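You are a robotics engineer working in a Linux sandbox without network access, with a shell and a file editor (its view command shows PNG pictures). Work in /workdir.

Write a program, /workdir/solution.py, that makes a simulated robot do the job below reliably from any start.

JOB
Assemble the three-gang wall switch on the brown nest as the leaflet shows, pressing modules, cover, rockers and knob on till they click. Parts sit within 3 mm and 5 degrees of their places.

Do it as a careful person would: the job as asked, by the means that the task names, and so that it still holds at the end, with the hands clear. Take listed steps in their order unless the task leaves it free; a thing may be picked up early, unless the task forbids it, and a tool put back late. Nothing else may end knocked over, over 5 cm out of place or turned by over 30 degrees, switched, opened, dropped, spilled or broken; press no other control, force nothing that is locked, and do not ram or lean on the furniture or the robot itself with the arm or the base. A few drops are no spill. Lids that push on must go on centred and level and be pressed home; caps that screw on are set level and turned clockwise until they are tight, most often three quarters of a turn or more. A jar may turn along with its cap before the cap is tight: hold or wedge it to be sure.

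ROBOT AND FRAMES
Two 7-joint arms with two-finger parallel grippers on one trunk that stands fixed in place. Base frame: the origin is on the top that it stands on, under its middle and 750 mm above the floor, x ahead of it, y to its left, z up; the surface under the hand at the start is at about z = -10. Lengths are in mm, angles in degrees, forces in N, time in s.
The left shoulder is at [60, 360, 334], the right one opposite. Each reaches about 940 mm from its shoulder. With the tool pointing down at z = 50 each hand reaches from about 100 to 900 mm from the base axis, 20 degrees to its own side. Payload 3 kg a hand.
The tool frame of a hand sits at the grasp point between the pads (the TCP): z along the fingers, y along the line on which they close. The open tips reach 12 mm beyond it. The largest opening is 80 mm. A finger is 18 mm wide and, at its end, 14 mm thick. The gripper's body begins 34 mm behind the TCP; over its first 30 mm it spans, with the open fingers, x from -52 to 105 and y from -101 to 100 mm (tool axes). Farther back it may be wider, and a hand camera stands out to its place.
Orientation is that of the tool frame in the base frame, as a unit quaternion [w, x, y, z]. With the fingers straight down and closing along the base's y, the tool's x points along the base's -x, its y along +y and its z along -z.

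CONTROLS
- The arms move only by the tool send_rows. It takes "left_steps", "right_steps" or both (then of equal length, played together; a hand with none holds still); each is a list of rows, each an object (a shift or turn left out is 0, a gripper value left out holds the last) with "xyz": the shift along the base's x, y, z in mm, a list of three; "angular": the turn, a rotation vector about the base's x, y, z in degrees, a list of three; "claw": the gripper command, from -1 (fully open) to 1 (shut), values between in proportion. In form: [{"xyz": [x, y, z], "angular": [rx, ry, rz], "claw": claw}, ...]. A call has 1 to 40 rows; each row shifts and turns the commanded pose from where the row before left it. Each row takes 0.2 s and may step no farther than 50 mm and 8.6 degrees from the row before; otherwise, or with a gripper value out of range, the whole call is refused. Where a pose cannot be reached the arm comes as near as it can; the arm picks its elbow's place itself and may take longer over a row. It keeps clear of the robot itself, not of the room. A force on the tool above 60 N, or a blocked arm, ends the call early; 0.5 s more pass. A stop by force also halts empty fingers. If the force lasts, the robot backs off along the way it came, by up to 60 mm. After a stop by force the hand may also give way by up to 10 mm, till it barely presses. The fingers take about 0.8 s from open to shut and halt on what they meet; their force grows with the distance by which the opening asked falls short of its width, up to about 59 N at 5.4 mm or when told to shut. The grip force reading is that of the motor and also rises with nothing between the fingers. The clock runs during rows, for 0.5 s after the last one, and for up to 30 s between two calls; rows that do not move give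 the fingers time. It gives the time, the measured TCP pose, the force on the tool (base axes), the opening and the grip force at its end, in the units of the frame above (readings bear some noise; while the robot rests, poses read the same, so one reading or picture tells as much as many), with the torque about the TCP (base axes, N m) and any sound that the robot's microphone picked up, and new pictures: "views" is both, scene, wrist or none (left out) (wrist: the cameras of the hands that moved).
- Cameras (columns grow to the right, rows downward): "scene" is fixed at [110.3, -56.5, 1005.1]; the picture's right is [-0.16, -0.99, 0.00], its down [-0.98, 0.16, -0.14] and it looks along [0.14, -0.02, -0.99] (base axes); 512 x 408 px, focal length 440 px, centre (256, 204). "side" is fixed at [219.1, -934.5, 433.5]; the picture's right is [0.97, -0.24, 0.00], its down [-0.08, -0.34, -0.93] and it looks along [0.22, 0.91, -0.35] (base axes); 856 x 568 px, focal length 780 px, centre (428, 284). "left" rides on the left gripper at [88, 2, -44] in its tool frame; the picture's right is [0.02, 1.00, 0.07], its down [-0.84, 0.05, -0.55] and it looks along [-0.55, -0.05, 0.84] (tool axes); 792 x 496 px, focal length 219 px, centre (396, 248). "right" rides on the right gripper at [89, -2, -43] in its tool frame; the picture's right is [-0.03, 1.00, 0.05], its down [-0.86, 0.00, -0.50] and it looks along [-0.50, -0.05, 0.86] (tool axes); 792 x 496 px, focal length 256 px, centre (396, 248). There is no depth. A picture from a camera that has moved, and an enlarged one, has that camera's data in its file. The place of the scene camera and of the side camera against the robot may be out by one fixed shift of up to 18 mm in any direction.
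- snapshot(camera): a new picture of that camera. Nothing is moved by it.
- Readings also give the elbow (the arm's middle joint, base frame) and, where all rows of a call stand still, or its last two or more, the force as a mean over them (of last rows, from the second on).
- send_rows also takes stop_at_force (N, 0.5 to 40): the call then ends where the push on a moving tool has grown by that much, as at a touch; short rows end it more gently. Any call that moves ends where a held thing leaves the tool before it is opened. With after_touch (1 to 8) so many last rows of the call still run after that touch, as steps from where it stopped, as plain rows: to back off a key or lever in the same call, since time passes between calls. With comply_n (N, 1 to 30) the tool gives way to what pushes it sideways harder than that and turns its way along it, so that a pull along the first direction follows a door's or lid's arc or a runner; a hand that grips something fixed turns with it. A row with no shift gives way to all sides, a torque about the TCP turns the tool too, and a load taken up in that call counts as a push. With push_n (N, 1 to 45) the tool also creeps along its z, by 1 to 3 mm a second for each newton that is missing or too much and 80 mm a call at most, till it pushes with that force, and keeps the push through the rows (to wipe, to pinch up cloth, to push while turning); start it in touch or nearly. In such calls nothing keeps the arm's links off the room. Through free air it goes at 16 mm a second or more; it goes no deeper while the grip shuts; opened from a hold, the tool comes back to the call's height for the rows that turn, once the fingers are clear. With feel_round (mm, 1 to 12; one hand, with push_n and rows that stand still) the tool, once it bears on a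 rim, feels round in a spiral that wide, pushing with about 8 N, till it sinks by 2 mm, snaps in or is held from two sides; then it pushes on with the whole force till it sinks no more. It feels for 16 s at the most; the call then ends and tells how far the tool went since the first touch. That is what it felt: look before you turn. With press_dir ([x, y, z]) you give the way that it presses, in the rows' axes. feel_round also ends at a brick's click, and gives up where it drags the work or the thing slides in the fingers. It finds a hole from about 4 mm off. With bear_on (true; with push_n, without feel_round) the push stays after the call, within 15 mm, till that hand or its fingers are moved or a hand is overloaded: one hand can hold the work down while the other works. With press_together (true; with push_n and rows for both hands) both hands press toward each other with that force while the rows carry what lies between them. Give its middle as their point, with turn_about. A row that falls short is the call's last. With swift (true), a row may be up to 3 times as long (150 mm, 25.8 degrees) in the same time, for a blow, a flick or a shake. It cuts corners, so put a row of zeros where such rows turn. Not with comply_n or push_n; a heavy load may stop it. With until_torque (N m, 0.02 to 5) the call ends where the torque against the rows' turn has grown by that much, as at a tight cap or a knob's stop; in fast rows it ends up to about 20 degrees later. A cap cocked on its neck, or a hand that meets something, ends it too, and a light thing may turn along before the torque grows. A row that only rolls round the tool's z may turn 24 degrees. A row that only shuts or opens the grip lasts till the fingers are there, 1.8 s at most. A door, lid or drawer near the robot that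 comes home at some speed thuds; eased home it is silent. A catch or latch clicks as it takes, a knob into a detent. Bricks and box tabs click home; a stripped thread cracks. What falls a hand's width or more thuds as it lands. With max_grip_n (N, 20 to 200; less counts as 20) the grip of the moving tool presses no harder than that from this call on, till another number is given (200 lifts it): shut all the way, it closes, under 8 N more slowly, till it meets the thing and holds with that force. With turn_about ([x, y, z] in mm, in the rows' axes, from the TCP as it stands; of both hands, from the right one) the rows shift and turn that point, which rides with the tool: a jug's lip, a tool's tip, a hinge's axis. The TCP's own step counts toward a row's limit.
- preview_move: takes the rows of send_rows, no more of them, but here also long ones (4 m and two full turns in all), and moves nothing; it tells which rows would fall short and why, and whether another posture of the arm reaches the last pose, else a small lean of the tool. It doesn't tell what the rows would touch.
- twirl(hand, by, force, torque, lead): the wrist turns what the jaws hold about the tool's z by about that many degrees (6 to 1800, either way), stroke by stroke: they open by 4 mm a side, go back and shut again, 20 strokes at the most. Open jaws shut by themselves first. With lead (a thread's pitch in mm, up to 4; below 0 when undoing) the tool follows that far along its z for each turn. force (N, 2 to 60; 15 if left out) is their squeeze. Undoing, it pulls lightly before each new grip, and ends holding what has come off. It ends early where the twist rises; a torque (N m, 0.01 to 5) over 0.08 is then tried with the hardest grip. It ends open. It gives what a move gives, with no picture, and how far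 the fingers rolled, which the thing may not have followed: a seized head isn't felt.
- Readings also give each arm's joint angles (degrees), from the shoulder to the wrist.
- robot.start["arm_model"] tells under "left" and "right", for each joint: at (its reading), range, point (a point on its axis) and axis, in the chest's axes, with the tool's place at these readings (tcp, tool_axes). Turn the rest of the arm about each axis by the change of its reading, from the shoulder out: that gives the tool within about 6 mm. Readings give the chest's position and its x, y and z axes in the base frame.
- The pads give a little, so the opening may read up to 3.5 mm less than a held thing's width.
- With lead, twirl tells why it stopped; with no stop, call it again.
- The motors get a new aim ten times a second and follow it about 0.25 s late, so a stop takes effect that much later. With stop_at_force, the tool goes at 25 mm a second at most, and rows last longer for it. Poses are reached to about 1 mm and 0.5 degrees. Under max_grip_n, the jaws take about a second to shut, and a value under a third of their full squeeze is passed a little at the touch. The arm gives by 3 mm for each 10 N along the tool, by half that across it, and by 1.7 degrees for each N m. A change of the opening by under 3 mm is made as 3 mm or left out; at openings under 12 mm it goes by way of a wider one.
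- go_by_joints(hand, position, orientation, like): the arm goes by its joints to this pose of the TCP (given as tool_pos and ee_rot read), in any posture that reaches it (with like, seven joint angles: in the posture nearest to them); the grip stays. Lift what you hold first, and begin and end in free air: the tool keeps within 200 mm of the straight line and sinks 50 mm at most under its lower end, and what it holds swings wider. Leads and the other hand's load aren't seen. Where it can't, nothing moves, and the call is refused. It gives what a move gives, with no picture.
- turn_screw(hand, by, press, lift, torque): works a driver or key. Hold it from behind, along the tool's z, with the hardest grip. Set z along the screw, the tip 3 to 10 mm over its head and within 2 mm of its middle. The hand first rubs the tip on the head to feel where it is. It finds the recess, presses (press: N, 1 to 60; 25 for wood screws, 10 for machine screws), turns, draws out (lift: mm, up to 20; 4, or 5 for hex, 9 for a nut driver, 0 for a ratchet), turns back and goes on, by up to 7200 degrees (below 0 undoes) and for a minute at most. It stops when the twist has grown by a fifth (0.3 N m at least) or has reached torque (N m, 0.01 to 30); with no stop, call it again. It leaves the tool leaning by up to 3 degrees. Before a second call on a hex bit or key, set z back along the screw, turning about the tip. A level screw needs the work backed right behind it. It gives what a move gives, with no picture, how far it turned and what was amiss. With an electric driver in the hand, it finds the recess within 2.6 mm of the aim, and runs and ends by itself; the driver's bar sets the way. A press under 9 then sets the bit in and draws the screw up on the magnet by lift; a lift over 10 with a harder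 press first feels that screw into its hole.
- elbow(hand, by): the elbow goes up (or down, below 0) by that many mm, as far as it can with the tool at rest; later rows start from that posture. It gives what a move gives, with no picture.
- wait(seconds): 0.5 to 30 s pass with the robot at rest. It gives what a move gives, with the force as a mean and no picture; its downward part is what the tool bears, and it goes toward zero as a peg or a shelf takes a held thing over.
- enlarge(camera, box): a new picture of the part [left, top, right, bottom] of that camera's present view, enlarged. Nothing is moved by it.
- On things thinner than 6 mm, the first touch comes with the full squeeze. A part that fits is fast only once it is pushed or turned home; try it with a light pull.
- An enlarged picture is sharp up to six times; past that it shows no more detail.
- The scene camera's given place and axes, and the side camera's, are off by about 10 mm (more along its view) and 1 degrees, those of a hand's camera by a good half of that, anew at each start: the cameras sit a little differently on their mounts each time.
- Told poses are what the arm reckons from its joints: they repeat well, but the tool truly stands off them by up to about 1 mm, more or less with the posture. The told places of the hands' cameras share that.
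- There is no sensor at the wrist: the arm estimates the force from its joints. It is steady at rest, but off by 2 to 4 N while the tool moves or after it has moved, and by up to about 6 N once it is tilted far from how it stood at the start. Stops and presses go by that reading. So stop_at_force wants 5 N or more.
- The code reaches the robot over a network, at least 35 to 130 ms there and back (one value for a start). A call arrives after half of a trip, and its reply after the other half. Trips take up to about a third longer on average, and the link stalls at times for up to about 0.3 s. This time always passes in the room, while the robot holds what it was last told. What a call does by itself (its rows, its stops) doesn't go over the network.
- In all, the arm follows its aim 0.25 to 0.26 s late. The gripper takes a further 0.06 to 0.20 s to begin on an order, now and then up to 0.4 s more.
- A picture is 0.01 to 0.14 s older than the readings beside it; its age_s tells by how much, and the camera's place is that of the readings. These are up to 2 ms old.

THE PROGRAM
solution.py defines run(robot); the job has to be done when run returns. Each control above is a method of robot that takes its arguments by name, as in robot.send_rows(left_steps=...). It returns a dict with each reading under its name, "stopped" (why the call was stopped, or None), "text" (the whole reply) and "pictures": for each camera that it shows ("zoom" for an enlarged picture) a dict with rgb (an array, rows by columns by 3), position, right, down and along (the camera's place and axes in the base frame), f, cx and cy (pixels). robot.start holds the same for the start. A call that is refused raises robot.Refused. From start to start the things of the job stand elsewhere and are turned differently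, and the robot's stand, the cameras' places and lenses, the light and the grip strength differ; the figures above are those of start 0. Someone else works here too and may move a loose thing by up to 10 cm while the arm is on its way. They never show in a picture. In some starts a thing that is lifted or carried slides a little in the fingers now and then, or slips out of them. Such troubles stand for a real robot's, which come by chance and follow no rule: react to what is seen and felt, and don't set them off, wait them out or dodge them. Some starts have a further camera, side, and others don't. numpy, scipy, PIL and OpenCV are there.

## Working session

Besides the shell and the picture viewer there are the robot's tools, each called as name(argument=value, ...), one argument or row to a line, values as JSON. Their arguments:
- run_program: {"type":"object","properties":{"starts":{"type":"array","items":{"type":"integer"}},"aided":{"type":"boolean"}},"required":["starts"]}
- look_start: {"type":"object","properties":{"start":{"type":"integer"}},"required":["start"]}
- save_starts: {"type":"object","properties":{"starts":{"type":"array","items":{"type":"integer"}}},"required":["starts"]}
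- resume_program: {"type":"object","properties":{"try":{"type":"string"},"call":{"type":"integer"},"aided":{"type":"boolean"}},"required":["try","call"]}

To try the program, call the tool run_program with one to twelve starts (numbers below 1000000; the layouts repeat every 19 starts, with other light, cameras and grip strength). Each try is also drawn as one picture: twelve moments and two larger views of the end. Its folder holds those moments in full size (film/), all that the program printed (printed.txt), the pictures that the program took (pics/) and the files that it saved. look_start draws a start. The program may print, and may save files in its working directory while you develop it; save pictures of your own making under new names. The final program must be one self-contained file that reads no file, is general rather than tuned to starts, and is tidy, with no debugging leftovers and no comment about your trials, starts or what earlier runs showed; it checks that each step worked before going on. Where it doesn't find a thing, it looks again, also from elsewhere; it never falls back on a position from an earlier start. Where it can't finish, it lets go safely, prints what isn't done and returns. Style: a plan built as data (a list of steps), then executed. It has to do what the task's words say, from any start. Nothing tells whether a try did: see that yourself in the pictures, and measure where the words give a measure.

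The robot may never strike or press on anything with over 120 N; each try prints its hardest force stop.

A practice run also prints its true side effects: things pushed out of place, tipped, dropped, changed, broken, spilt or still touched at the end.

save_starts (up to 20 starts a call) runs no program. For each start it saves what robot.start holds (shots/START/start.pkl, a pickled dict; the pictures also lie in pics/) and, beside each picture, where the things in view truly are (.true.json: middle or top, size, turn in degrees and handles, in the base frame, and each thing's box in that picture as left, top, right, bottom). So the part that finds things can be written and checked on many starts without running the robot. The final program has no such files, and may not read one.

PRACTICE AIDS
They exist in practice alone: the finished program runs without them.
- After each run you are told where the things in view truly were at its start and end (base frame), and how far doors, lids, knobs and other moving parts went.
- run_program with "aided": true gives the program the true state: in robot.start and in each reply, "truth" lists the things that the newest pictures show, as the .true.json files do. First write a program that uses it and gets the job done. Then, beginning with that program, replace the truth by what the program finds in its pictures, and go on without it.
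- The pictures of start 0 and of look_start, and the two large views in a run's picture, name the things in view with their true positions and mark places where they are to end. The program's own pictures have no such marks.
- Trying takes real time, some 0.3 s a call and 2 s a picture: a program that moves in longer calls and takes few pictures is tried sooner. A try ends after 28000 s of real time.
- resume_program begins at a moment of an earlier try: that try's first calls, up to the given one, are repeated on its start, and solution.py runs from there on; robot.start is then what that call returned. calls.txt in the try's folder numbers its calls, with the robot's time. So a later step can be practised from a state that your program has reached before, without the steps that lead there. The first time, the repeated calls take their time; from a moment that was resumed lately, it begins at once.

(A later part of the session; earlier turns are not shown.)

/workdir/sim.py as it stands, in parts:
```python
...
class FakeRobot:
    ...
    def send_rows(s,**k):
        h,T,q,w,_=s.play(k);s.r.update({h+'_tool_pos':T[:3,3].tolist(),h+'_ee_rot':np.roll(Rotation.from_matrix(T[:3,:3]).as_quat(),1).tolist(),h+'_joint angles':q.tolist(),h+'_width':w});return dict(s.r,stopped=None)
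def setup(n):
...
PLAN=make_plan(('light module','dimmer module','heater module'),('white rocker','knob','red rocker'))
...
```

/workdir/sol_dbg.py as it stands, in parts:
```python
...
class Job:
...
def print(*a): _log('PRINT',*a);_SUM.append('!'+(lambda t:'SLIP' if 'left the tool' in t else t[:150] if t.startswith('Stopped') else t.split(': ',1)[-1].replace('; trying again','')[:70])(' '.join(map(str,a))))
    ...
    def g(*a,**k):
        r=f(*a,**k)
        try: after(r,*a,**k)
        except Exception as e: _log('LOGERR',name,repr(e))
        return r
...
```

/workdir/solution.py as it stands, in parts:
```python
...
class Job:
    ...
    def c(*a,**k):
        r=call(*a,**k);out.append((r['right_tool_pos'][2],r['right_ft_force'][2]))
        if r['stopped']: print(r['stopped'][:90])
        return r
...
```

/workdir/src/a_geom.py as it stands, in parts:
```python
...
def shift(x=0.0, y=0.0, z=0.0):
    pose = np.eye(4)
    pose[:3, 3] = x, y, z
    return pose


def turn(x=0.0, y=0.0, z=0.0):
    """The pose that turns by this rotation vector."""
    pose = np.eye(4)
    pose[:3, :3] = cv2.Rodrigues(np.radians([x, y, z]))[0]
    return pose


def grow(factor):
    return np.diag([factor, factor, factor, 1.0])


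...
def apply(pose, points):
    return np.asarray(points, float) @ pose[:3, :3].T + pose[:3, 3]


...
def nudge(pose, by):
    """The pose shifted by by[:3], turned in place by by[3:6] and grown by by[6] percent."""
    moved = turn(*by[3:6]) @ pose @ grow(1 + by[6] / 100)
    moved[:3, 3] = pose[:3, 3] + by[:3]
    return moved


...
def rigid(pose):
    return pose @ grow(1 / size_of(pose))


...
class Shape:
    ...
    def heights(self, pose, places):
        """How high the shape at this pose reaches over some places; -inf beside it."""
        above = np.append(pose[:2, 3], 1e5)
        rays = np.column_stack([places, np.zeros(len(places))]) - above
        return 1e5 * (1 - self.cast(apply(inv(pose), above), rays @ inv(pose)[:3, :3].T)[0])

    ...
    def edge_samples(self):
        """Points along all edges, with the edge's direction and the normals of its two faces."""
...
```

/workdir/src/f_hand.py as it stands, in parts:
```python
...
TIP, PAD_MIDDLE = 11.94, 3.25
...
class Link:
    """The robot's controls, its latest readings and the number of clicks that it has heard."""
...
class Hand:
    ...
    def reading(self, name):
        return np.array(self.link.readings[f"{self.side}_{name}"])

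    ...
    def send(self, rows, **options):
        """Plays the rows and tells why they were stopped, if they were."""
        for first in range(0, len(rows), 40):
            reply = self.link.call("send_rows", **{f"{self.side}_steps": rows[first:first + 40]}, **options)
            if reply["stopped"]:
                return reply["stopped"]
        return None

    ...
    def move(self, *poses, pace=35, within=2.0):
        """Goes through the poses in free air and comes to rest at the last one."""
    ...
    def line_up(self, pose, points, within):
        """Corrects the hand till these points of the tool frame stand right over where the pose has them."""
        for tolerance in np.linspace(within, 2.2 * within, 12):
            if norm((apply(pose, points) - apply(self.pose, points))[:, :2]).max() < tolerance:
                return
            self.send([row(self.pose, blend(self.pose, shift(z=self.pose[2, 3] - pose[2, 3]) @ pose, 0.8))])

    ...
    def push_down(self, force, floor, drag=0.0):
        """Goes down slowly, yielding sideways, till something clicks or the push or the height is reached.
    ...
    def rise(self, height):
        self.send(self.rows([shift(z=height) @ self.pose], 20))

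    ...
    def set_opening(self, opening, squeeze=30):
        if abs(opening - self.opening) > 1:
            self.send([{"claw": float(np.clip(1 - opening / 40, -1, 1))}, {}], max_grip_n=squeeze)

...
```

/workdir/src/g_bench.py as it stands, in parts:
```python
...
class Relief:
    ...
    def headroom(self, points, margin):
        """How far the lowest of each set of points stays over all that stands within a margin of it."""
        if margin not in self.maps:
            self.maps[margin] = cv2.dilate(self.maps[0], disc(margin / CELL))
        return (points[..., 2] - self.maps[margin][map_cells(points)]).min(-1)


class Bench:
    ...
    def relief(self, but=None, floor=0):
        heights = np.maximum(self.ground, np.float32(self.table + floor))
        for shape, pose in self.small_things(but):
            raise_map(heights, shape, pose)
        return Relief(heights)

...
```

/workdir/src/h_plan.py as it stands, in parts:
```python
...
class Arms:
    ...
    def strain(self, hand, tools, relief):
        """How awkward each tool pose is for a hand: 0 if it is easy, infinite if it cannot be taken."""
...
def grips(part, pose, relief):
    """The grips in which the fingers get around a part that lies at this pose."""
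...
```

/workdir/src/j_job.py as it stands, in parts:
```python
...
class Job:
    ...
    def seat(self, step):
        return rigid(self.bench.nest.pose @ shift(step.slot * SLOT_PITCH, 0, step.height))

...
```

```bash
cd /workdir && cat > t24.py <<'E'
from sim import *
def one(n):
    job=setup(n);b=job.bench;rng=np.random.default_rng(n);res=[]
    for step in PLAN:
        part=b.things[step.part];P=part.pose;relief=b.relief(part)
        for k in range(10 if step.part!='grid frame' else 0):
            a=rng.uniform(0,2*np.pi);d=rng.uniform(40,100)
            pose=shift(d*np.cos(a),d*np.sin(a))@nudge(P,np.array([0,0,0,0,0,rng.uniform(-20,20),0]))
            pts=apply(pose,part.shape.edge_samples[0]);pts[:,2]=b.table+.5
            if relief.headroom(pts,10)<0 or any(p.heights(T,pts[:,:2]).max()>-30 for p,T in b.plates): continue
            G=grips(part,pose,relief);takes=rigid(pose)@np.reshape([g.hold for g in G],(-1,4,4))
            ok=bool(G) and any(np.isfinite(job.arms.strain(h,takes,relief)).any() for h in job.arms.hands)
            res.append((n,step.part,pose,ok))
        part.pose=job.seat(step)@grow(b.size);part.seated=True
    return res
if __name__=='__main__':
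    from multiprocessing import Pool
    R=sum(Pool(2).map(one,range(19)),[]);pickle.dump(R,open('t24.pkl','wb'))
    print(len(R),sum(not r[3] for r in R))
    for r in R:
        if not r[3]: print(r[0],r[1],r[2][:2,3].round(),end=' | ')
E
OMP_NUM_THREADS=1 timeout 570 python3 t24.py
```

```text
947 13
1 dimmer module [ 587. -268.] | 1 dimmer module [ 616. -234.] | 1 dimmer module [ 613. -269.] | 1 heater module [ 181. -370.] | 1 heater module [ 180. -344.] | 4 light module [ -9. -83.] | 9 heater module [ 566. -203.] | 9 light module [  64. -237.] | 9 light module [  95. -242.] | 14 light module [ 184. -304.] | 14 knob [ 194. -357.] | 14 knob [ 246. -406.] | 17 knob [ 594. -285.] | 
```

```bash
cd /workdir && cat > z_snap.py <<'E'

def run(robot):
    import os,time
    step=0.25+0.2*int.from_bytes(os.urandom(2))/65536;out=[]
    for _ in range(12):
        r=robot.send_rows(right_steps=[{'xyz':[0,0,-step]}]*4);out.append('%.1f/%.0f'%(r['right_tool_pos'][2],r['right_ft_force'][2]))
        if r['stopped'] or r.get('heard') or r['right_ft_force'][2]>50: break
    print('%.2f'%step,*out,r.get('heard'),(r['stopped'] or '')[:20])
E
cp z_snap.py solution.py
```

```text
(no output)
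```

resume_program(
  try="runs/083_start21",
  call=242,
)

```text
start 21: the program ran to its end; ended at 300 s after 4 calls; force stops 1, the hardest at 129 N; side effects: ms dimmer is still touched; picture: runs/085_start21/film.png
truly, at the start (base frame, mm): grid frame middle [235.0, 166.0, 7.0], turned -95.0 degrees; light switch module middle [464.0, -96.0, 4.0], turned -48.0 degrees; dimmer module middle [440.0, -320.0, 4.0], turned 154.0 degrees; heater switch module middle [383.0, -50.0, 4.0], turned 165.0 degrees; cover frame middle [375.0, 156.0, -2.0], turned 9.0 degrees; white rocker middle [220.0, -210.0, -3.0], turned 159.0 degrees; red rocker middle [160.0, -57.0, -3.0], turned 92.0 degrees; dimmer knob middle [204.0, -92.0, 0.0], turned 69.0 degrees; boxed wall switch middle [650.0, -406.0, 88.0], turned -41.0 degrees; boxed wall switch middle [651.0, -405.0, 50.0], turned -44.0 degrees; boxed wall switch middle [652.0, -403.0, 12.0], turned -47.0 degrees; switch leaflet middle [601.0, 22.0, 117.0], turned -87.0 degrees; switch bench bin middle [533.0, 394.0, 23.0], turned -43.0 degrees; strip bench bin middle [874.0, -354.0, 23.0], turned 71.0 degrees
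truly, at the end (base frame, mm): grid frame middle [305.0, 5.0, 28.0], turned -88.0 degrees; light switch module middle [464.0, -96.0, 4.0], turned -48.0 degrees; dimmer module middle [305.0, 5.0, 32.0], turned 92.0 degrees; heater switch module middle [383.0, -50.0, 4.0], turned 165.0 degrees; cover frame middle [375.0, 156.0, -2.0], turned 9.0 degrees; white rocker middle [220.0, -210.0, -3.0], turned 159.0 degrees; red rocker middle [160.0, -57.0, -3.0], turned 92.0 degrees; dimmer knob middle [204.0, -92.0, 0.0], turned 69.0 degrees; switch leaflet middle [601.0, 22.0, 117.0], turned -87.0 degrees
0.32 50.3/36 50.2/39 50.1/41 46.0/2 snap stopped in row 4 (ri
```

resume_program(
  try="runs/083_start21",
  call=242,
)

```text
start 21: the program ran to its end; ended at 299 s after 3 calls; force stops 1, the hardest at 95 N; side effects: ms dimmer is still touched; picture: runs/086_start21/film.png
truly, at the start (base frame, mm): grid frame middle [235.0, 166.0, 7.0], turned -95.0 degrees; light switch module middle [464.0, -96.0, 4.0], turned -48.0 degrees; dimmer module middle [440.0, -320.0, 4.0], turned 154.0 degrees; heater switch module middle [383.0, -50.0, 4.0], turned 165.0 degrees; cover frame middle [375.0, 156.0, -2.0], turned 9.0 degrees; white rocker middle [220.0, -210.0, -3.0], turned 159.0 degrees; red rocker middle [160.0, -57.0, -3.0], turned 92.0 degrees; dimmer knob middle [204.0, -92.0, 0.0], turned 69.0 degrees; boxed wall switch middle [650.0, -406.0, 88.0], turned -41.0 degrees; boxed wall switch middle [651.0, -405.0, 50.0], turned -44.0 degrees; boxed wall switch middle [652.0, -403.0, 12.0], turned -47.0 degrees; switch leaflet middle [601.0, 22.0, 117.0], turned -87.0 degrees; switch bench bin middle [533.0, 394.0, 23.0], turned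 -43.0 degrees; strip bench bin middle [874.0, -354.0, 23.0], turned 71.0 degrees
truly, at the end (base frame, mm): grid frame middle [305.0, 5.0, 28.0], turned -88.0 degrees; light switch module middle [464.0, -96.0, 4.0], turned -48.0 degrees; dimmer module middle [305.0, 5.0, 32.0], turned 92.0 degrees; heater switch module middle [383.0, -50.0, 4.0], turned 165.0 degrees; cover frame middle [375.0, 156.0, -2.0], turned 9.0 degrees; white rocker middle [220.0, -210.0, -3.0], turned 159.0 degrees; red rocker middle [160.0, -57.0, -3.0], turned 92.0 degrees; dimmer knob middle [204.0, -92.0, 0.0], turned 69.0 degrees; switch leaflet middle [601.0, 22.0, 117.0], turned -87.0 degrees
0.40 50.3/36 50.1/41 46.0/0 snap stopped in row 4 (ri
```

resume_program(
  try="runs/083_start21",
  call=242,
)

```text
start 21: the program ran to its end; ended at 300 s after 4 calls; force stops 1, the hardest at 129 N; side effects: ms dimmer is still touched; picture: runs/087_start21/film.png
truly, at the start (base frame, mm): grid frame middle [235.0, 166.0, 7.0], turned -95.0 degrees; light switch module middle [464.0, -96.0, 4.0], turned -48.0 degrees; dimmer module middle [440.0, -320.0, 4.0], turned 154.0 degrees; heater switch module middle [383.0, -50.0, 4.0], turned 165.0 degrees; cover frame middle [375.0, 156.0, -2.0], turned 9.0 degrees; white rocker middle [220.0, -210.0, -3.0], turned 159.0 degrees; red rocker middle [160.0, -57.0, -3.0], turned 92.0 degrees; dimmer knob middle [204.0, -92.0, 0.0], turned 69.0 degrees; boxed wall switch middle [650.0, -406.0, 88.0], turned -41.0 degrees; boxed wall switch middle [651.0, -405.0, 50.0], turned -44.0 degrees; boxed wall switch middle [652.0, -403.0, 12.0], turned -47.0 degrees; switch leaflet middle [601.0, 22.0, 117.0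], turned -87.0 degrees; switch bench bin middle [533.0, 394.0, 23.0], turned -43.0 degrees; strip bench bin middle [874.0, -354.0, 23.0], turned 71.0 degrees
truly, at the end (base frame, mm): grid frame middle [305.0, 5.0, 28.0], turned -88.0 degrees; light switch module middle [464.0, -96.0, 4.0], turned -48.0 degrees; dimmer module middle [305.0, 5.0, 32.0], turned 92.0 degrees; heater switch module middle [383.0, -50.0, 4.0], turned 165.0 degrees; cover frame middle [375.0, 156.0, -2.0], turned 9.0 degrees; white rocker middle [220.0, -210.0, -3.0], turned 159.0 degrees; red rocker middle [160.0, -57.0, -3.0], turned 92.0 degrees; dimmer knob middle [204.0, -92.0, 0.0], turned 69.0 degrees; switch leaflet middle [601.0, 22.0, 117.0], turned -87.0 degrees
0.26 50.3/36 50.2/39 50.1/41 46.0/2 snap stopped in row 4 (ri
```

resume_program(
  try="runs/083_start21",
  call=242,
)

```text
start 21: the program ran to its end; ended at 299 s after 3 calls; force stops 1, the hardest at 95 N; side effects: ms dimmer is still touched; picture: runs/088_start21/film.png
truly, at the start (base frame, mm): grid frame middle [235.0, 166.0, 7.0], turned -95.0 degrees; light switch module middle [464.0, -96.0, 4.0], turned -48.0 degrees; dimmer module middle [440.0, -320.0, 4.0], turned 154.0 degrees; heater switch module middle [383.0, -50.0, 4.0], turned 165.0 degrees; cover frame middle [375.0, 156.0, -2.0], turned 9.0 degrees; white rocker middle [220.0, -210.0, -3.0], turned 159.0 degrees; red rocker middle [160.0, -57.0, -3.0], turned 92.0 degrees; dimmer knob middle [204.0, -92.0, 0.0], turned 69.0 degrees; boxed wall switch middle [650.0, -406.0, 88.0], turned -41.0 degrees; boxed wall switch middle [651.0, -405.0, 50.0], turned -44.0 degrees; boxed wall switch middle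 [652.0, -403.0, 12.0], turned -47.0 degrees; switch leaflet middle [601.0, 22.0, 117.0], turned -87.0 degrees; switch bench bin middle [533.0, 394.0, 23.0], turned -43.0 degrees; strip bench bin middle [874.0, -354.0, 23.0], turned 71.0 degrees
truly, at the end (base frame, mm): grid frame middle [305.0, 5.0, 28.0], turned -88.0 degrees; light switch module middle [464.0, -96.0, 4.0], turned -48.0 degrees; dimmer module middle [305.0, 5.0, 32.0], turned 92.0 degrees; heater switch module middle [383.0, -50.0, 4.0], turned 165.0 degrees; cover frame middle [375.0, 156.0, -2.0], turned 9.0 degrees; white rocker middle [220.0, -210.0, -3.0], turned 159.0 degrees; red rocker middle [160.0, -57.0, -3.0], turned 92.0 degrees; dimmer knob middle [204.0, -92.0, 0.0], turned 69.0 degrees; switch leaflet middle [601.0, 22.0, 117.0], turned -87.0 degrees
0.36 50.3/36 50.1/41 46.0/0 snap stopped in row 4 (ri
```

resume_program(
  try="runs/083_start21",
  call=242,
)

```text
start 21: the program ran to its end; ended at 300 s after 4 calls; force stops 1, the hardest at 129 N; side effects: ms dimmer is still touched; picture: runs/089_start21/film.png
truly, at the start (base frame, mm): grid frame middle [235.0, 166.0, 7.0], turned -95.0 degrees; light switch module middle [464.0, -96.0, 4.0], turned -48.0 degrees; dimmer module middle [440.0, -320.0, 4.0], turned 154.0 degrees; heater switch module middle [383.0, -50.0, 4.0], turned 165.0 degrees; cover frame middle [375.0, 156.0, -2.0], turned 9.0 degrees; white rocker middle [220.0, -210.0, -3.0], turned 159.0 degrees; red rocker middle [160.0, -57.0, -3.0], turned 92.0 degrees; dimmer knob middle [204.0, -92.0, 0.0], turned 69.0 degrees; boxed wall switch middle [650.0, -406.0, 88.0], turned -41.0 degrees; boxed wall switch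 middle [651.0, -405.0, 50.0], turned -44.0 degrees; boxed wall switch middle [652.0, -403.0, 12.0], turned -47.0 degrees; switch leaflet middle [601.0, 22.0, 117.0], turned -87.0 degrees; switch bench bin middle [533.0, 394.0, 23.0], turned -43.0 degrees; strip bench bin middle [874.0, -354.0, 23.0], turned 71.0 degrees
truly, at the end (base frame, mm): grid frame middle [305.0, 5.0, 28.0], turned -88.0 degrees; light switch module middle [464.0, -96.0, 4.0], turned -48.0 degrees; dimmer module middle [305.0, 5.0, 32.0], turned 92.0 degrees; heater switch module middle [383.0, -50.0, 4.0], turned 165.0 degrees; cover frame middle [375.0, 156.0, -2.0], turned 9.0 degrees; white rocker middle [220.0, -210.0, -3.0], turned 159.0 degrees; red rocker middle [160.0, -57.0, -3.0], turned 92.0 degrees; dimmer knob middle [204.0, -92.0, 0.0], turned 69.0 degrees; switch leaflet middle [601.0, 22.0, 117.0], turned -87.0 degrees
0.28 50.3/36 50.2/39 50.1/41 46.0/2 snap stopped in row 4 (ri
```

```bash
cd /workdir && cp final_v2.py solution.py && python3 - <<'E'
import glob,re
g=lambda s:re.search(r't(\d+) \[([-\d.]+), ([-\d.]+), ([-\d.]+)\] F \[([-\d.]+), ([-\d.]+), ([-\d.]+)\] w ([\d.]+)',s)
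for f in sorted(glob.glob('runs/0[5-8]*/debug.txt')):
    L=open(f).read().split('\n')
    for i,l in enumerate(L):
        if ' snap' in l and 'send' in l and g(l):
            j=i-1
            while re.search(r'send . 4  t',L[j]) and float(g(L[j])[7])>2.5: j-=1
            t=int(g(L[j])[1]);C=[c.split() for c in open(f[:-9]+'calls.txt')];k=min(C,key=lambda c:abs(float(c[1])-t))[0]
            print(f[5:-10],re.search(r'send (.)',l)[1],'F',g(L[i-1])[7],'call',k,'w',g(l)[8],'z',g(l)[4],end=' | ');break
E
```

```text
052_start2 r F 17.4 call 211 w 14.3 z 52.7 | 052_start52 l F 9.8 call 298 w 10.9 z 58.8 | 052_start7 r F 15.8 call 182 w 14.2 z 59.0 | 054_start12 l F 14.3 call 354 w 13.4 z 55.4 | 054_start14 l F 7.0 call 313 w 20.5 z 52.0 | 054_start9 l F 22.7 call 209 w 15.0 z 54.8 | 057_start12 l F 10.4 call 251 w 15.7 z 55.0 | 057_start14 l F 7.7 call 292 w 20.9 z 52.2 | 057_start33 l F 32.6 call 352 w 10.9 z 58.4 | 063_start57 r F 10.8 call 289 w 15.6 z 49.2 | 063_start60 l F 11.9 call 219 w 13.6 z 48.7 | 063_start61 l F 18.7 call 286 w 14.2 z 59.9 | 063_start62 r F 18.5 call 217 w 14.5 z 58.0 | 063_start63 r F 24.5 call 216 w 14.4 z 51.2 | 063_start67 r F 5.9 call 434 w 13.1 z 52.8 | 063_start70 l F 3.4 call 211 w 15.0 z 56.0 | 063_start72 r F 12.2 call 231 w 14.9 z 53.0 | 063_start73 l F 15.8 call 216 w 14.2 z 58.4 | 064_start58 l F 22.0 call 283 w 15.1 z 49.4 | 064_start65 r F 21.8 call 193 w 14.2 z 57.7 | 064_start68 r F 8.7 call 183 w 14.6 z 54.2 | 067_start67 r F 5.8 call 408 w 16.2 z 53.7 | 070_start95010 r F 30.0 call 224 w 14.0 z 53.1 | 074_start57004 r F 4.8 call 227 w 39.5 z 60.1 | 083_start21 r F 41.2 call 231 w 45.2 z 46.2 | 083_start342002 r F 23.8 call 219 w 45.0 z 49.0 | 083_start361007 r F 27.6 call 187 w 44.7 z 55.3 | 083_start52 l F 24.1 call 318 w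 45.2 z 55.4 | 083_start95010 r F 34.7 call 241 w 44.8 z 46.7 | 
```

```bash
cd /workdir && cat > solution.py <<'E'
def run(robot):
    out=[];home=58.0
    def go(d):
        r=robot.send_rows(right_steps=[{'xyz':[0,0,d/2]}]*2+[{}]);x,f=r['right_tool_pos'][2]-home,r['right_ft_force'][2];out.append('%.1f/%.0f'%(x,f));return x,f,r
    marks=[5.0,3.4,2.2]
    for _ in range(80):
        x,f,r=go(-0.5)
        if r['stopped'] or r.get('heard') or f>26: break
        if marks and x<marks[0]:
            marks=[m for m in marks if m<x];out.append('UP')
            for _ in range(5): go(1.8)
            out.append('DOWN')
            for _ in range(3): go(-2)
    print(*out,r.get('heard'),(r['stopped'] or '')[:20])
E
```

```text
(no output)
```

resume_program(
  try="runs/063_start62",
  call=217,
)

```text
start 62: the program ran to its end; ended at 335 s after 57 calls; force stops 0; side effects: ms dimmer is still touched; picture: runs/090_start62/film.png
truly, at the start (base frame, mm): grid frame middle [282.0, 128.0, 14.0], turned -90.0 degrees; light switch module middle [359.0, -324.0, 9.0], turned -70.0 degrees; dimmer module middle [280.0, -135.0, 10.0], turned -158.0 degrees; heater switch module middle [233.0, -88.0, 9.0], turned -67.0 degrees; cover frame middle [469.0, 213.0, 4.0], turned 101.0 degrees; white rocker middle [464.0, -257.0, 3.0], turned 154.0 degrees; red rocker middle [450.0, -333.0, 3.0], turned 133.0 degrees; dimmer knob middle [494.0, -111.0, 6.0], turned -156.0 degrees; switch leaflet middle [628.0, -110.0, 137.0], turned -91.0 degrees; switch bench bin middle [626.0, 302.0, 29.0], turned -65.0 degrees; boxed wall switch middle [665.0, -467.0, 97.0], turned -72.0 degrees; boxed wall switch middle [666.0, -466.0, 58.0], turned -75.0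 degrees; boxed wall switch middle [668.0, -466.0, 19.0], turned -78.0 degrees; switch bench bin middle [664.0, 572.0, 29.0], turned -65.0 degrees
truly, at the end (base frame, mm): grid frame middle [343.0, -42.0, 34.0], turned -90.0 degrees; light switch module middle [359.0, -324.0, 9.0], turned -70.0 degrees; dimmer module middle [343.0, -42.0, 37.0], turned 90.0 degrees; heater switch module middle [233.0, -88.0, 9.0], turned -67.0 degrees; cover frame middle [469.0, 213.0, 4.0], turned 101.0 degrees; white rocker middle [464.0, -257.0, 3.0], turned 154.0 degrees; red rocker middle [450.0, -333.0, 3.0], turned 133.0 degrees; dimmer knob middle [450.0, -38.0, 6.0], turned -165.0 degrees; switch leaflet middle [628.0, -110.0, 137.0], turned -91.0 degrees; switch bench bin middle [626.0, 302.0, 29.0], turned -65.0 degrees
7.0/4 7.0/4 6.9/4 6.9/4 6.0/5 6.0/5 5.7/8 5.6/8 5.6/9 5.6/9 5.1/10 5.1/9 5.1/10 4.6/9 UP 4.6/5 4.7/2 6.7/0 8.7/0 10.2/-0 DOWN 8.7/0 6.3/2 4.5/2 4.3/5 4.3/5 4.3/6 4.3/8 4.3/8 4.3/8 4.3/11 4.3/11 4.3/13 4.3/14 4.3/14 4.0/15 4.0/15 4.2/16 3.3/17 UP 3.3/10 3.4/7 3.5/2 5.5/-0 7.7/-2 DOWN 5.2/0 3.5/0 3.4/6 3.4/6 3.4/9 3.4/9 3.4/9 3.4/12 3.4/12 3.3/14 3.3/14 3.3/14 3.3/17 3.3/17 0.1/10 snap
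```

```bash
cd /workdir && cat > z_snap.py <<'E'

def corner(spot,base,opening,roll,tilt):
    t=np.radians(tilt);point=np.array([-np.sign(tilt)*(4.59+4.12*abs(np.sin(t))),opening/2,7.82+4.12*np.cos(t)])
    if not roll: point[1]+=5
    R=base.copy();R[:3,3]=spot
    return R@turn(x=-roll)@turn(y=tilt)@shift(*-point),point
def run(robot):
    robot.start['pictures']=robot.snapshot(camera='right')['pictures']
    link=Link(robot);h=Hand(link,'right');base=h.pose.copy();top=apply(base,[0,0,TIP])
    shaft=np.array([326.4,-115.2,top[2]+10.6])
    for name,spot,w,roll,tilt in(('shaft',shaft,10,0,0),('shaft',shaft,10,0,30),('sw',top,26,8,20),('sw',top,26,8,40),('sw',top,50,18,25),('sw',top,50,0,30)):
        h.rise(30);h.set_opening(w);over,point=corner(spot,base,w,roll,tilt)
        h.move(shift(z=25)@over);h.move(shift(z=4)@over,pace=8);h.line_up(over,[point],0.4);A=[]
        for d,stop in((-2,lambda f:f>36),(2,lambda f:f<10))*2:
            for _ in range(14):
                if h.send([{'xyz':[0,0,d/3]}]*3): print('STOP')
                A.append((apply(h.pose,point)[2]-spot[2],h.reading('ft_force')[2]))
                if stop(A[-1][1]): break
        A=np.array([a for a in A if a[1]>6]);p,c=np.polyfit(A[:,1],A[:,0],1,cov=True)
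        print(name,w,roll,tilt,'give %.3f +-%.3f z0 %.1f'%(-10*p[0],10*c[0,0]**.5,p[1]))
    h.rise(60)
E
cat src/*.py z_snap.py > solution.py
```

```text
(no output)
```

resume_program(
  try="runs/076_start361007",
  call=368,
)

```text
start 361007: the program ran to its end; ended at 676 s after 160 calls; force stops 0; side effects: none; picture: runs/091_start361007/film.png
truly, at the start (base frame, mm): grid frame middle [284.0, 61.0, 13.0], turned -96.0 degrees; light switch module middle [420.0, -28.0, 9.0], turned 10.0 degrees; dimmer module middle [332.0, -298.0, 9.0], turned -157.0 degrees; heater switch module middle [220.0, -386.0, 9.0], turned -112.0 degrees; cover frame middle [416.0, 76.0, 4.0], turned -65.0 degrees; white rocker middle [239.0, -259.0, 3.0], turned -86.0 degrees; red rocker middle [296.0, -445.0, 3.0], turned 115.0 degrees; dimmer knob middle [151.0, -204.0, 5.0], turned 14.0 degrees; switch leaflet middle [615.0, -136.0, 140.0], turned -94.0 degrees; boxed wall switch middle [564.0, -558.0, 91.0], turned -145.0 degrees; boxed wall switch middle [565.0, -559.0, 54.0], turned -148.0 degrees; boxed wall switch middle [566.0, -561.0, 17.0], turned -151.0 degrees
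truly, at the end (base frame, mm): grid frame middle [326.0, -115.0, 34.0], turned -96.0 degrees; light switch module middle [420.0, -28.0, 9.0], turned 10.0 degrees; dimmer module middle [326.0, -115.0, 37.0], turned 83.0 degrees; heater switch module middle [323.0, -137.0, 32.0], turned -96.0 degrees; cover frame middle [416.0, 76.0, 4.0], turned -65.0 degrees; white rocker middle [239.0, -259.0, 3.0], turned -86.0 degrees; dimmer knob middle [151.0, -204.0, 5.0], turned 14.0 degrees; switch leaflet middle [615.0, -136.0, 140.0], turned -94.0 degrees
shaft 10 0 0 give 0.044 +-0.007 z0 -0.2
shaft 10 0 30 give 0.052 +-0.029 z0 1.0
sw 26 8 20 give 0.184 +-0.052 z0 0.7
sw 26 8 40 give 0.146 +-0.024 z0 1.2
sw 50 18 25 give 0.350 +-0.028 z0 0.9
sw 50 0 30 give 0.141 +-0.017 z0 1.5
```

```bash
cd /workdir && python3 - <<'E'
s=open('z_snap.py').read();s=s[:s.index('def run')]+'''def run(robot):
    robot.start['pictures']=robot.snapshot(camera='right')['pictures']
    link=Link(robot);h=Hand(link,'right');h.push_down(8,0);base=h.pose.copy();top=apply(base,[0,-8.5,TIP]);out=[]
    w=52;h.rise(35);h.set_opening(w);over,point=corner(top,base,w,22,25)
    h.move(shift(z=30)@over);h.move(shift(z=4)@over,pace=8);h.line_up(over,[point],0.5)
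    call=link.call
    def c(*a,**k):
        r=call(*a,**k);out.append('%.1f/%.0f'%(apply(h.pose,point)[2]-top[2],r['right_ft_force'][2])+(r.get('heard') or ''));return r
    link.call=c;h.push_down(49,over[2,3]-12);print(*out);h.rise(60)
'''
open('z_snap.py','w').write(s)
E
cat src/*.py z_snap.py > solution.py
```

```text
(no output)
```

resume_program(
  try="runs/083_start361007",
  call=187,
)

```text
start 361007: the program ran to its end; ended at 260 s after 20 calls; force stops 1, the hardest at 60 N; side effects: none; picture: runs/092_start361007/film.png
truly, at the start (base frame, mm): grid frame middle [284.0, 61.0, 13.0], turned -96.0 degrees; light switch module middle [420.0, -28.0, 9.0], turned 10.0 degrees; dimmer module middle [332.0, -298.0, 9.0], turned -157.0 degrees; heater switch module middle [220.0, -386.0, 9.0], turned -112.0 degrees; cover frame middle [416.0, 76.0, 4.0], turned -65.0 degrees; white rocker middle [239.0, -259.0, 3.0], turned -86.0 degrees; red rocker middle [296.0, -445.0, 3.0], turned 115.0 degrees; dimmer knob middle [151.0, -204.0, 5.0], turned 14.0 degrees; switch leaflet middle [615.0, -136.0, 140.0], turned -94.0 degrees; boxed wall switch middle [564.0, -558.0, 91.0], turned -145.0 degrees; boxed wall switch middle [565.0, -559.0, 54.0], turned -148.0 degrees; boxed wall switch middle [566.0, -561.0, 17.0], turned -151.0 degrees
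truly, at the end (base frame, mm): grid frame middle [326.0, -115.0, 34.0], turned -96.0 degrees; light switch module middle [420.0, -28.0, 9.0], turned 10.0 degrees; dimmer module middle [326.0, -115.0, 37.0], turned 84.0 degrees; heater switch module middle [220.0, -386.0, 9.0], turned -112.0 degrees; cover frame middle [416.0, 76.0, 4.0], turned -65.0 degrees; white rocker middle [239.0, -259.0, 3.0], turned -86.0 degrees; red rocker middle [296.0, -445.0, 3.0], turned 115.0 degrees; dimmer knob middle [151.0, -204.0, 5.0], turned 14.0 degrees; switch leaflet middle [615.0, -136.0, 140.0], turned -94.0 degrees
4.2/30 4.0/34 3.8/40 3.7/42 3.4/49 3.2/52 3.2/55 3.5/3
```

```bash
cd /workdir && sed -i 's/\[0,-8.5,TIP\]/[0,8.5,TIP]/; s/h.move(shift(z=4)@over,pace=8);h.line_up/assert not h.feel_toward([shift(z=4)@over],4,7);h.line_up/' z_snap.py && cat src/*.py z_snap.py > solution.py
```

```text
(no output)
```

resume_program(
  try="runs/083_start361007",
  call=187,
)

```text
start 361007: the program ran to its end; ended at 264 s after 21 calls; force stops 0; side effects: none; picture: runs/093_start361007/film.png
truly, at the start (base frame, mm): grid frame middle [284.0, 61.0, 13.0], turned -96.0 degrees; light switch module middle [420.0, -28.0, 9.0], turned 10.0 degrees; dimmer module middle [332.0, -298.0, 9.0], turned -157.0 degrees; heater switch module middle [220.0, -386.0, 9.0], turned -112.0 degrees; cover frame middle [416.0, 76.0, 4.0], turned -65.0 degrees; white rocker middle [239.0, -259.0, 3.0], turned -86.0 degrees; red rocker middle [296.0, -445.0, 3.0], turned 115.0 degrees; dimmer knob middle [151.0, -204.0, 5.0], turned 14.0 degrees; switch leaflet middle [615.0, -136.0, 140.0], turned -94.0 degrees; boxed wall switch middle [564.0, -558.0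, 91.0], turned -145.0 degrees; boxed wall switch middle [565.0, -559.0, 54.0], turned -148.0 degrees; boxed wall switch middle [566.0, -561.0, 17.0], turned -151.0 degrees
truly, at the end (base frame, mm): grid frame middle [326.0, -115.0, 34.0], turned -96.0 degrees; light switch module middle [420.0, -28.0, 9.0], turned 10.0 degrees; dimmer module middle [326.0, -115.0, 42.0], turned 84.0 degrees; heater switch module middle [220.0, -386.0, 9.0], turned -112.0 degrees; cover frame middle [416.0, 76.0, 4.0], turned -65.0 degrees; white rocker middle [239.0, -259.0, 3.0], turned -86.0 degrees; red rocker middle [296.0, -445.0, 3.0], turned 115.0 degrees; dimmer knob middle [151.0, -204.0, 5.0], turned 14.0 degrees; switch leaflet middle [615.0, -136.0, 140.0], turned -94.0 degrees
4.0/1 3.4/5 3.1/9 2.8/14 2.8/18 2.0/22 1.9/26 1.7/31 1.6/34 1.3/38 1.0/42 0.8/48 2.0/8
```

View /workdir/runs/093_start361007/film.png

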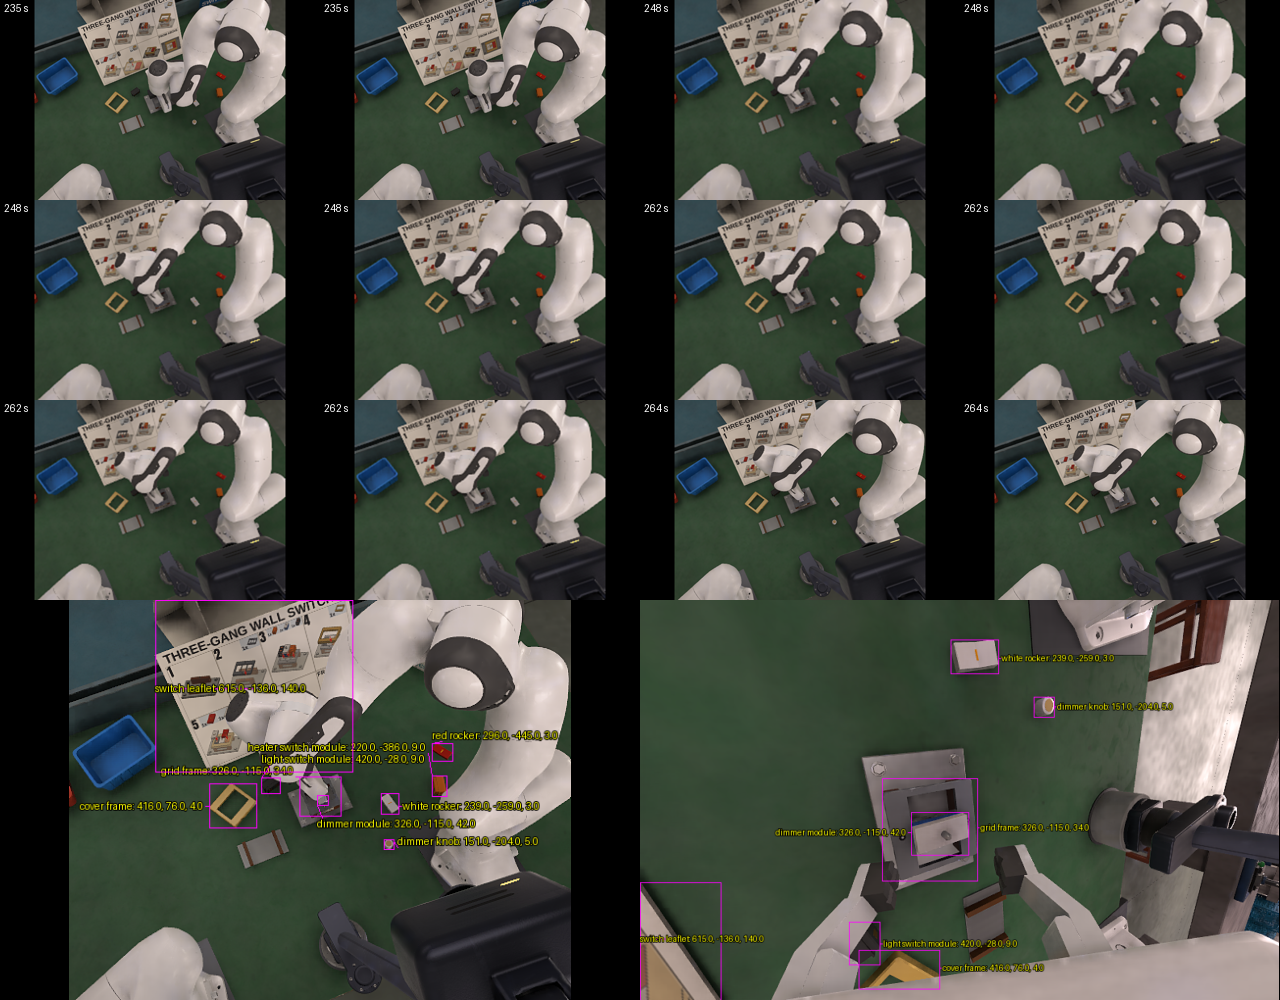

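```bash
cd /workdir && sed -i 's/w=52;/w=60;/; s/link.call=c;h.push_down(49,over\[2,3\]-12);/link.call=c;h.push_down(49,over[2,3]-12);robot.enlarge(camera="right",box=[150,170,650,495]);/' z_snap.py && cat src/*.py z_snap.py > solution.py
```

```text
(no output)
```

resume_program(
  try="runs/083_start361007",
  call=187,
)

```text
start 361007: the program ran to its end; ended at 264 s after 22 calls; force stops 0; side effects: none; picture: runs/094_start361007/film.png
truly, at the start (base frame, mm): grid frame middle [284.0, 61.0, 13.0], turned -96.0 degrees; light switch module middle [420.0, -28.0, 9.0], turned 10.0 degrees; dimmer module middle [332.0, -298.0, 9.0], turned -157.0 degrees; heater switch module middle [220.0, -386.0, 9.0], turned -112.0 degrees; cover frame middle [416.0, 76.0, 4.0], turned -65.0 degrees; white rocker middle [239.0, -259.0, 3.0], turned -86.0 degrees; red rocker middle [296.0, -445.0, 3.0], turned 115.0 degrees; dimmer knob middle [151.0, -204.0, 5.0], turned 14.0 degrees; switch leaflet middle [615.0, -136.0, 140.0], turned -94.0 degrees; boxed wall switch middle [564.0, -558.0, 91.0], turned -145.0 degrees; boxed wall switch middle [565.0, -559.0, 54.0], turned -148.0 degrees; boxed wall switch middle [566.0, -561.0, 17.0], turned -151.0 degrees
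truly, at the end (base frame, mm): grid frame middle [326.0, -115.0, 34.0], turned -96.0 degrees; light switch module middle [420.0, -28.0, 9.0], turned 10.0 degrees; dimmer module middle [326.0, -115.0, 42.0], turned 84.0 degrees; heater switch module middle [220.0, -386.0, 9.0], turned -112.0 degrees; cover frame middle [416.0, 76.0, 4.0], turned -65.0 degrees; white rocker middle [239.0, -259.0, 3.0], turned -86.0 degrees; red rocker middle [296.0, -445.0, 3.0], turned 115.0 degrees; dimmer knob middle [151.0, -204.0, 5.0], turned 14.0 degrees; switch leaflet middle [615.0, -136.0, 140.0], turned -94.0 degrees
3.7/5 3.5/8 3.3/12 2.6/15 2.2/18 2.2/24 2.1/28 1.8/32 1.7/36 1.3/43 1.2/46 1.1/49 2.2/13
```

```bash
cd /workdir && cp $(ls runs/094_start361007/pics/*zoom.png | tail -1) v/c.png
```

```text
(no output)
```

View /workdir/v/c.png

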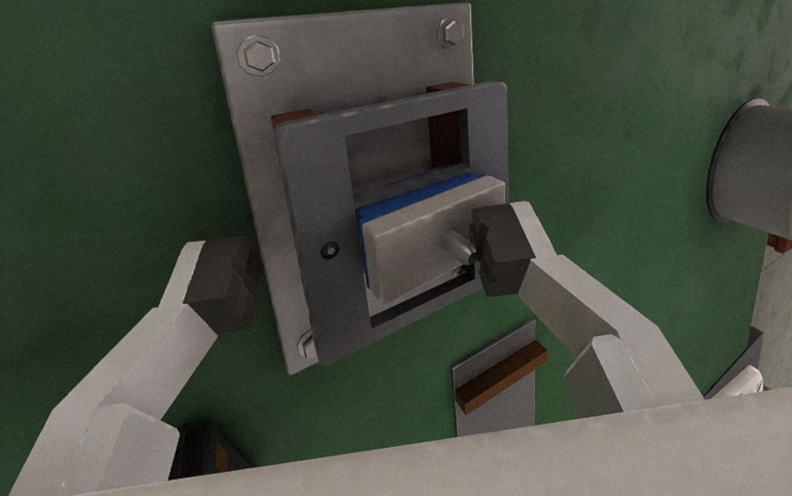

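```bash
cd /workdir && sed -i 's/\[0,8.5,TIP\]/[0,12,TIP]/; s/w=60;/w=62;/; s/base,w,22,25/base,w,18,25/' z_snap.py && cat src/*.py z_snap.py > solution.py
```

```text
(no output)
```

resume_program(
  try="runs/083_start361007",
  call=187,
)

```text
start 361007: the program ran to its end; ended at 264 s after 21 calls; force stops 0; side effects: none; picture: runs/095_start361007/film.png
truly, at the start (base frame, mm): grid frame middle [284.0, 61.0, 13.0], turned -96.0 degrees; light switch module middle [420.0, -28.0, 9.0], turned 10.0 degrees; dimmer module middle [332.0, -298.0, 9.0], turned -157.0 degrees; heater switch module middle [220.0, -386.0, 9.0], turned -112.0 degrees; cover frame middle [416.0, 76.0, 4.0], turned -65.0 degrees; white rocker middle [239.0, -259.0, 3.0], turned -86.0 degrees; red rocker middle [296.0, -445.0, 3.0], turned 115.0 degrees; dimmer knob middle [151.0, -204.0, 5.0], turned 14.0 degrees; switch leaflet middle [615.0, -136.0, 140.0], turned -94.0 degrees; boxed wall switch middle [564.0, -558.0, 91.0], turned -145.0 degrees; boxed wall switch middle [565.0, -559.0, 54.0], turned -148.0 degrees; boxed wall switch middle [566.0, -561.0, 17.0], turned -151.0 degrees
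truly, at the end (base frame, mm): grid frame middle [326.0, -115.0, 34.0], turned -96.0 degrees; light switch module middle [420.0, -28.0, 9.0], turned 10.0 degrees; dimmer module middle [326.0, -115.0, 42.0], turned 84.0 degrees; heater switch module middle [220.0, -386.0, 9.0], turned -112.0 degrees; cover frame middle [416.0, 76.0, 4.0], turned -65.0 degrees; white rocker middle [239.0, -259.0, 3.0], turned -86.0 degrees; red rocker middle [296.0, -445.0, 3.0], turned 115.0 degrees; dimmer knob middle [151.0, -204.0, 5.0], turned 14.0 degrees; switch leaflet middle [615.0, -136.0, 140.0], turned -94.0 degrees
3.8/2 3.6/6 3.2/10 2.3/14 2.3/17 2.1/23 2.3/26 2.2/30 1.5/36 1.3/39 1.1/43 1.3/49 2.5/9
```

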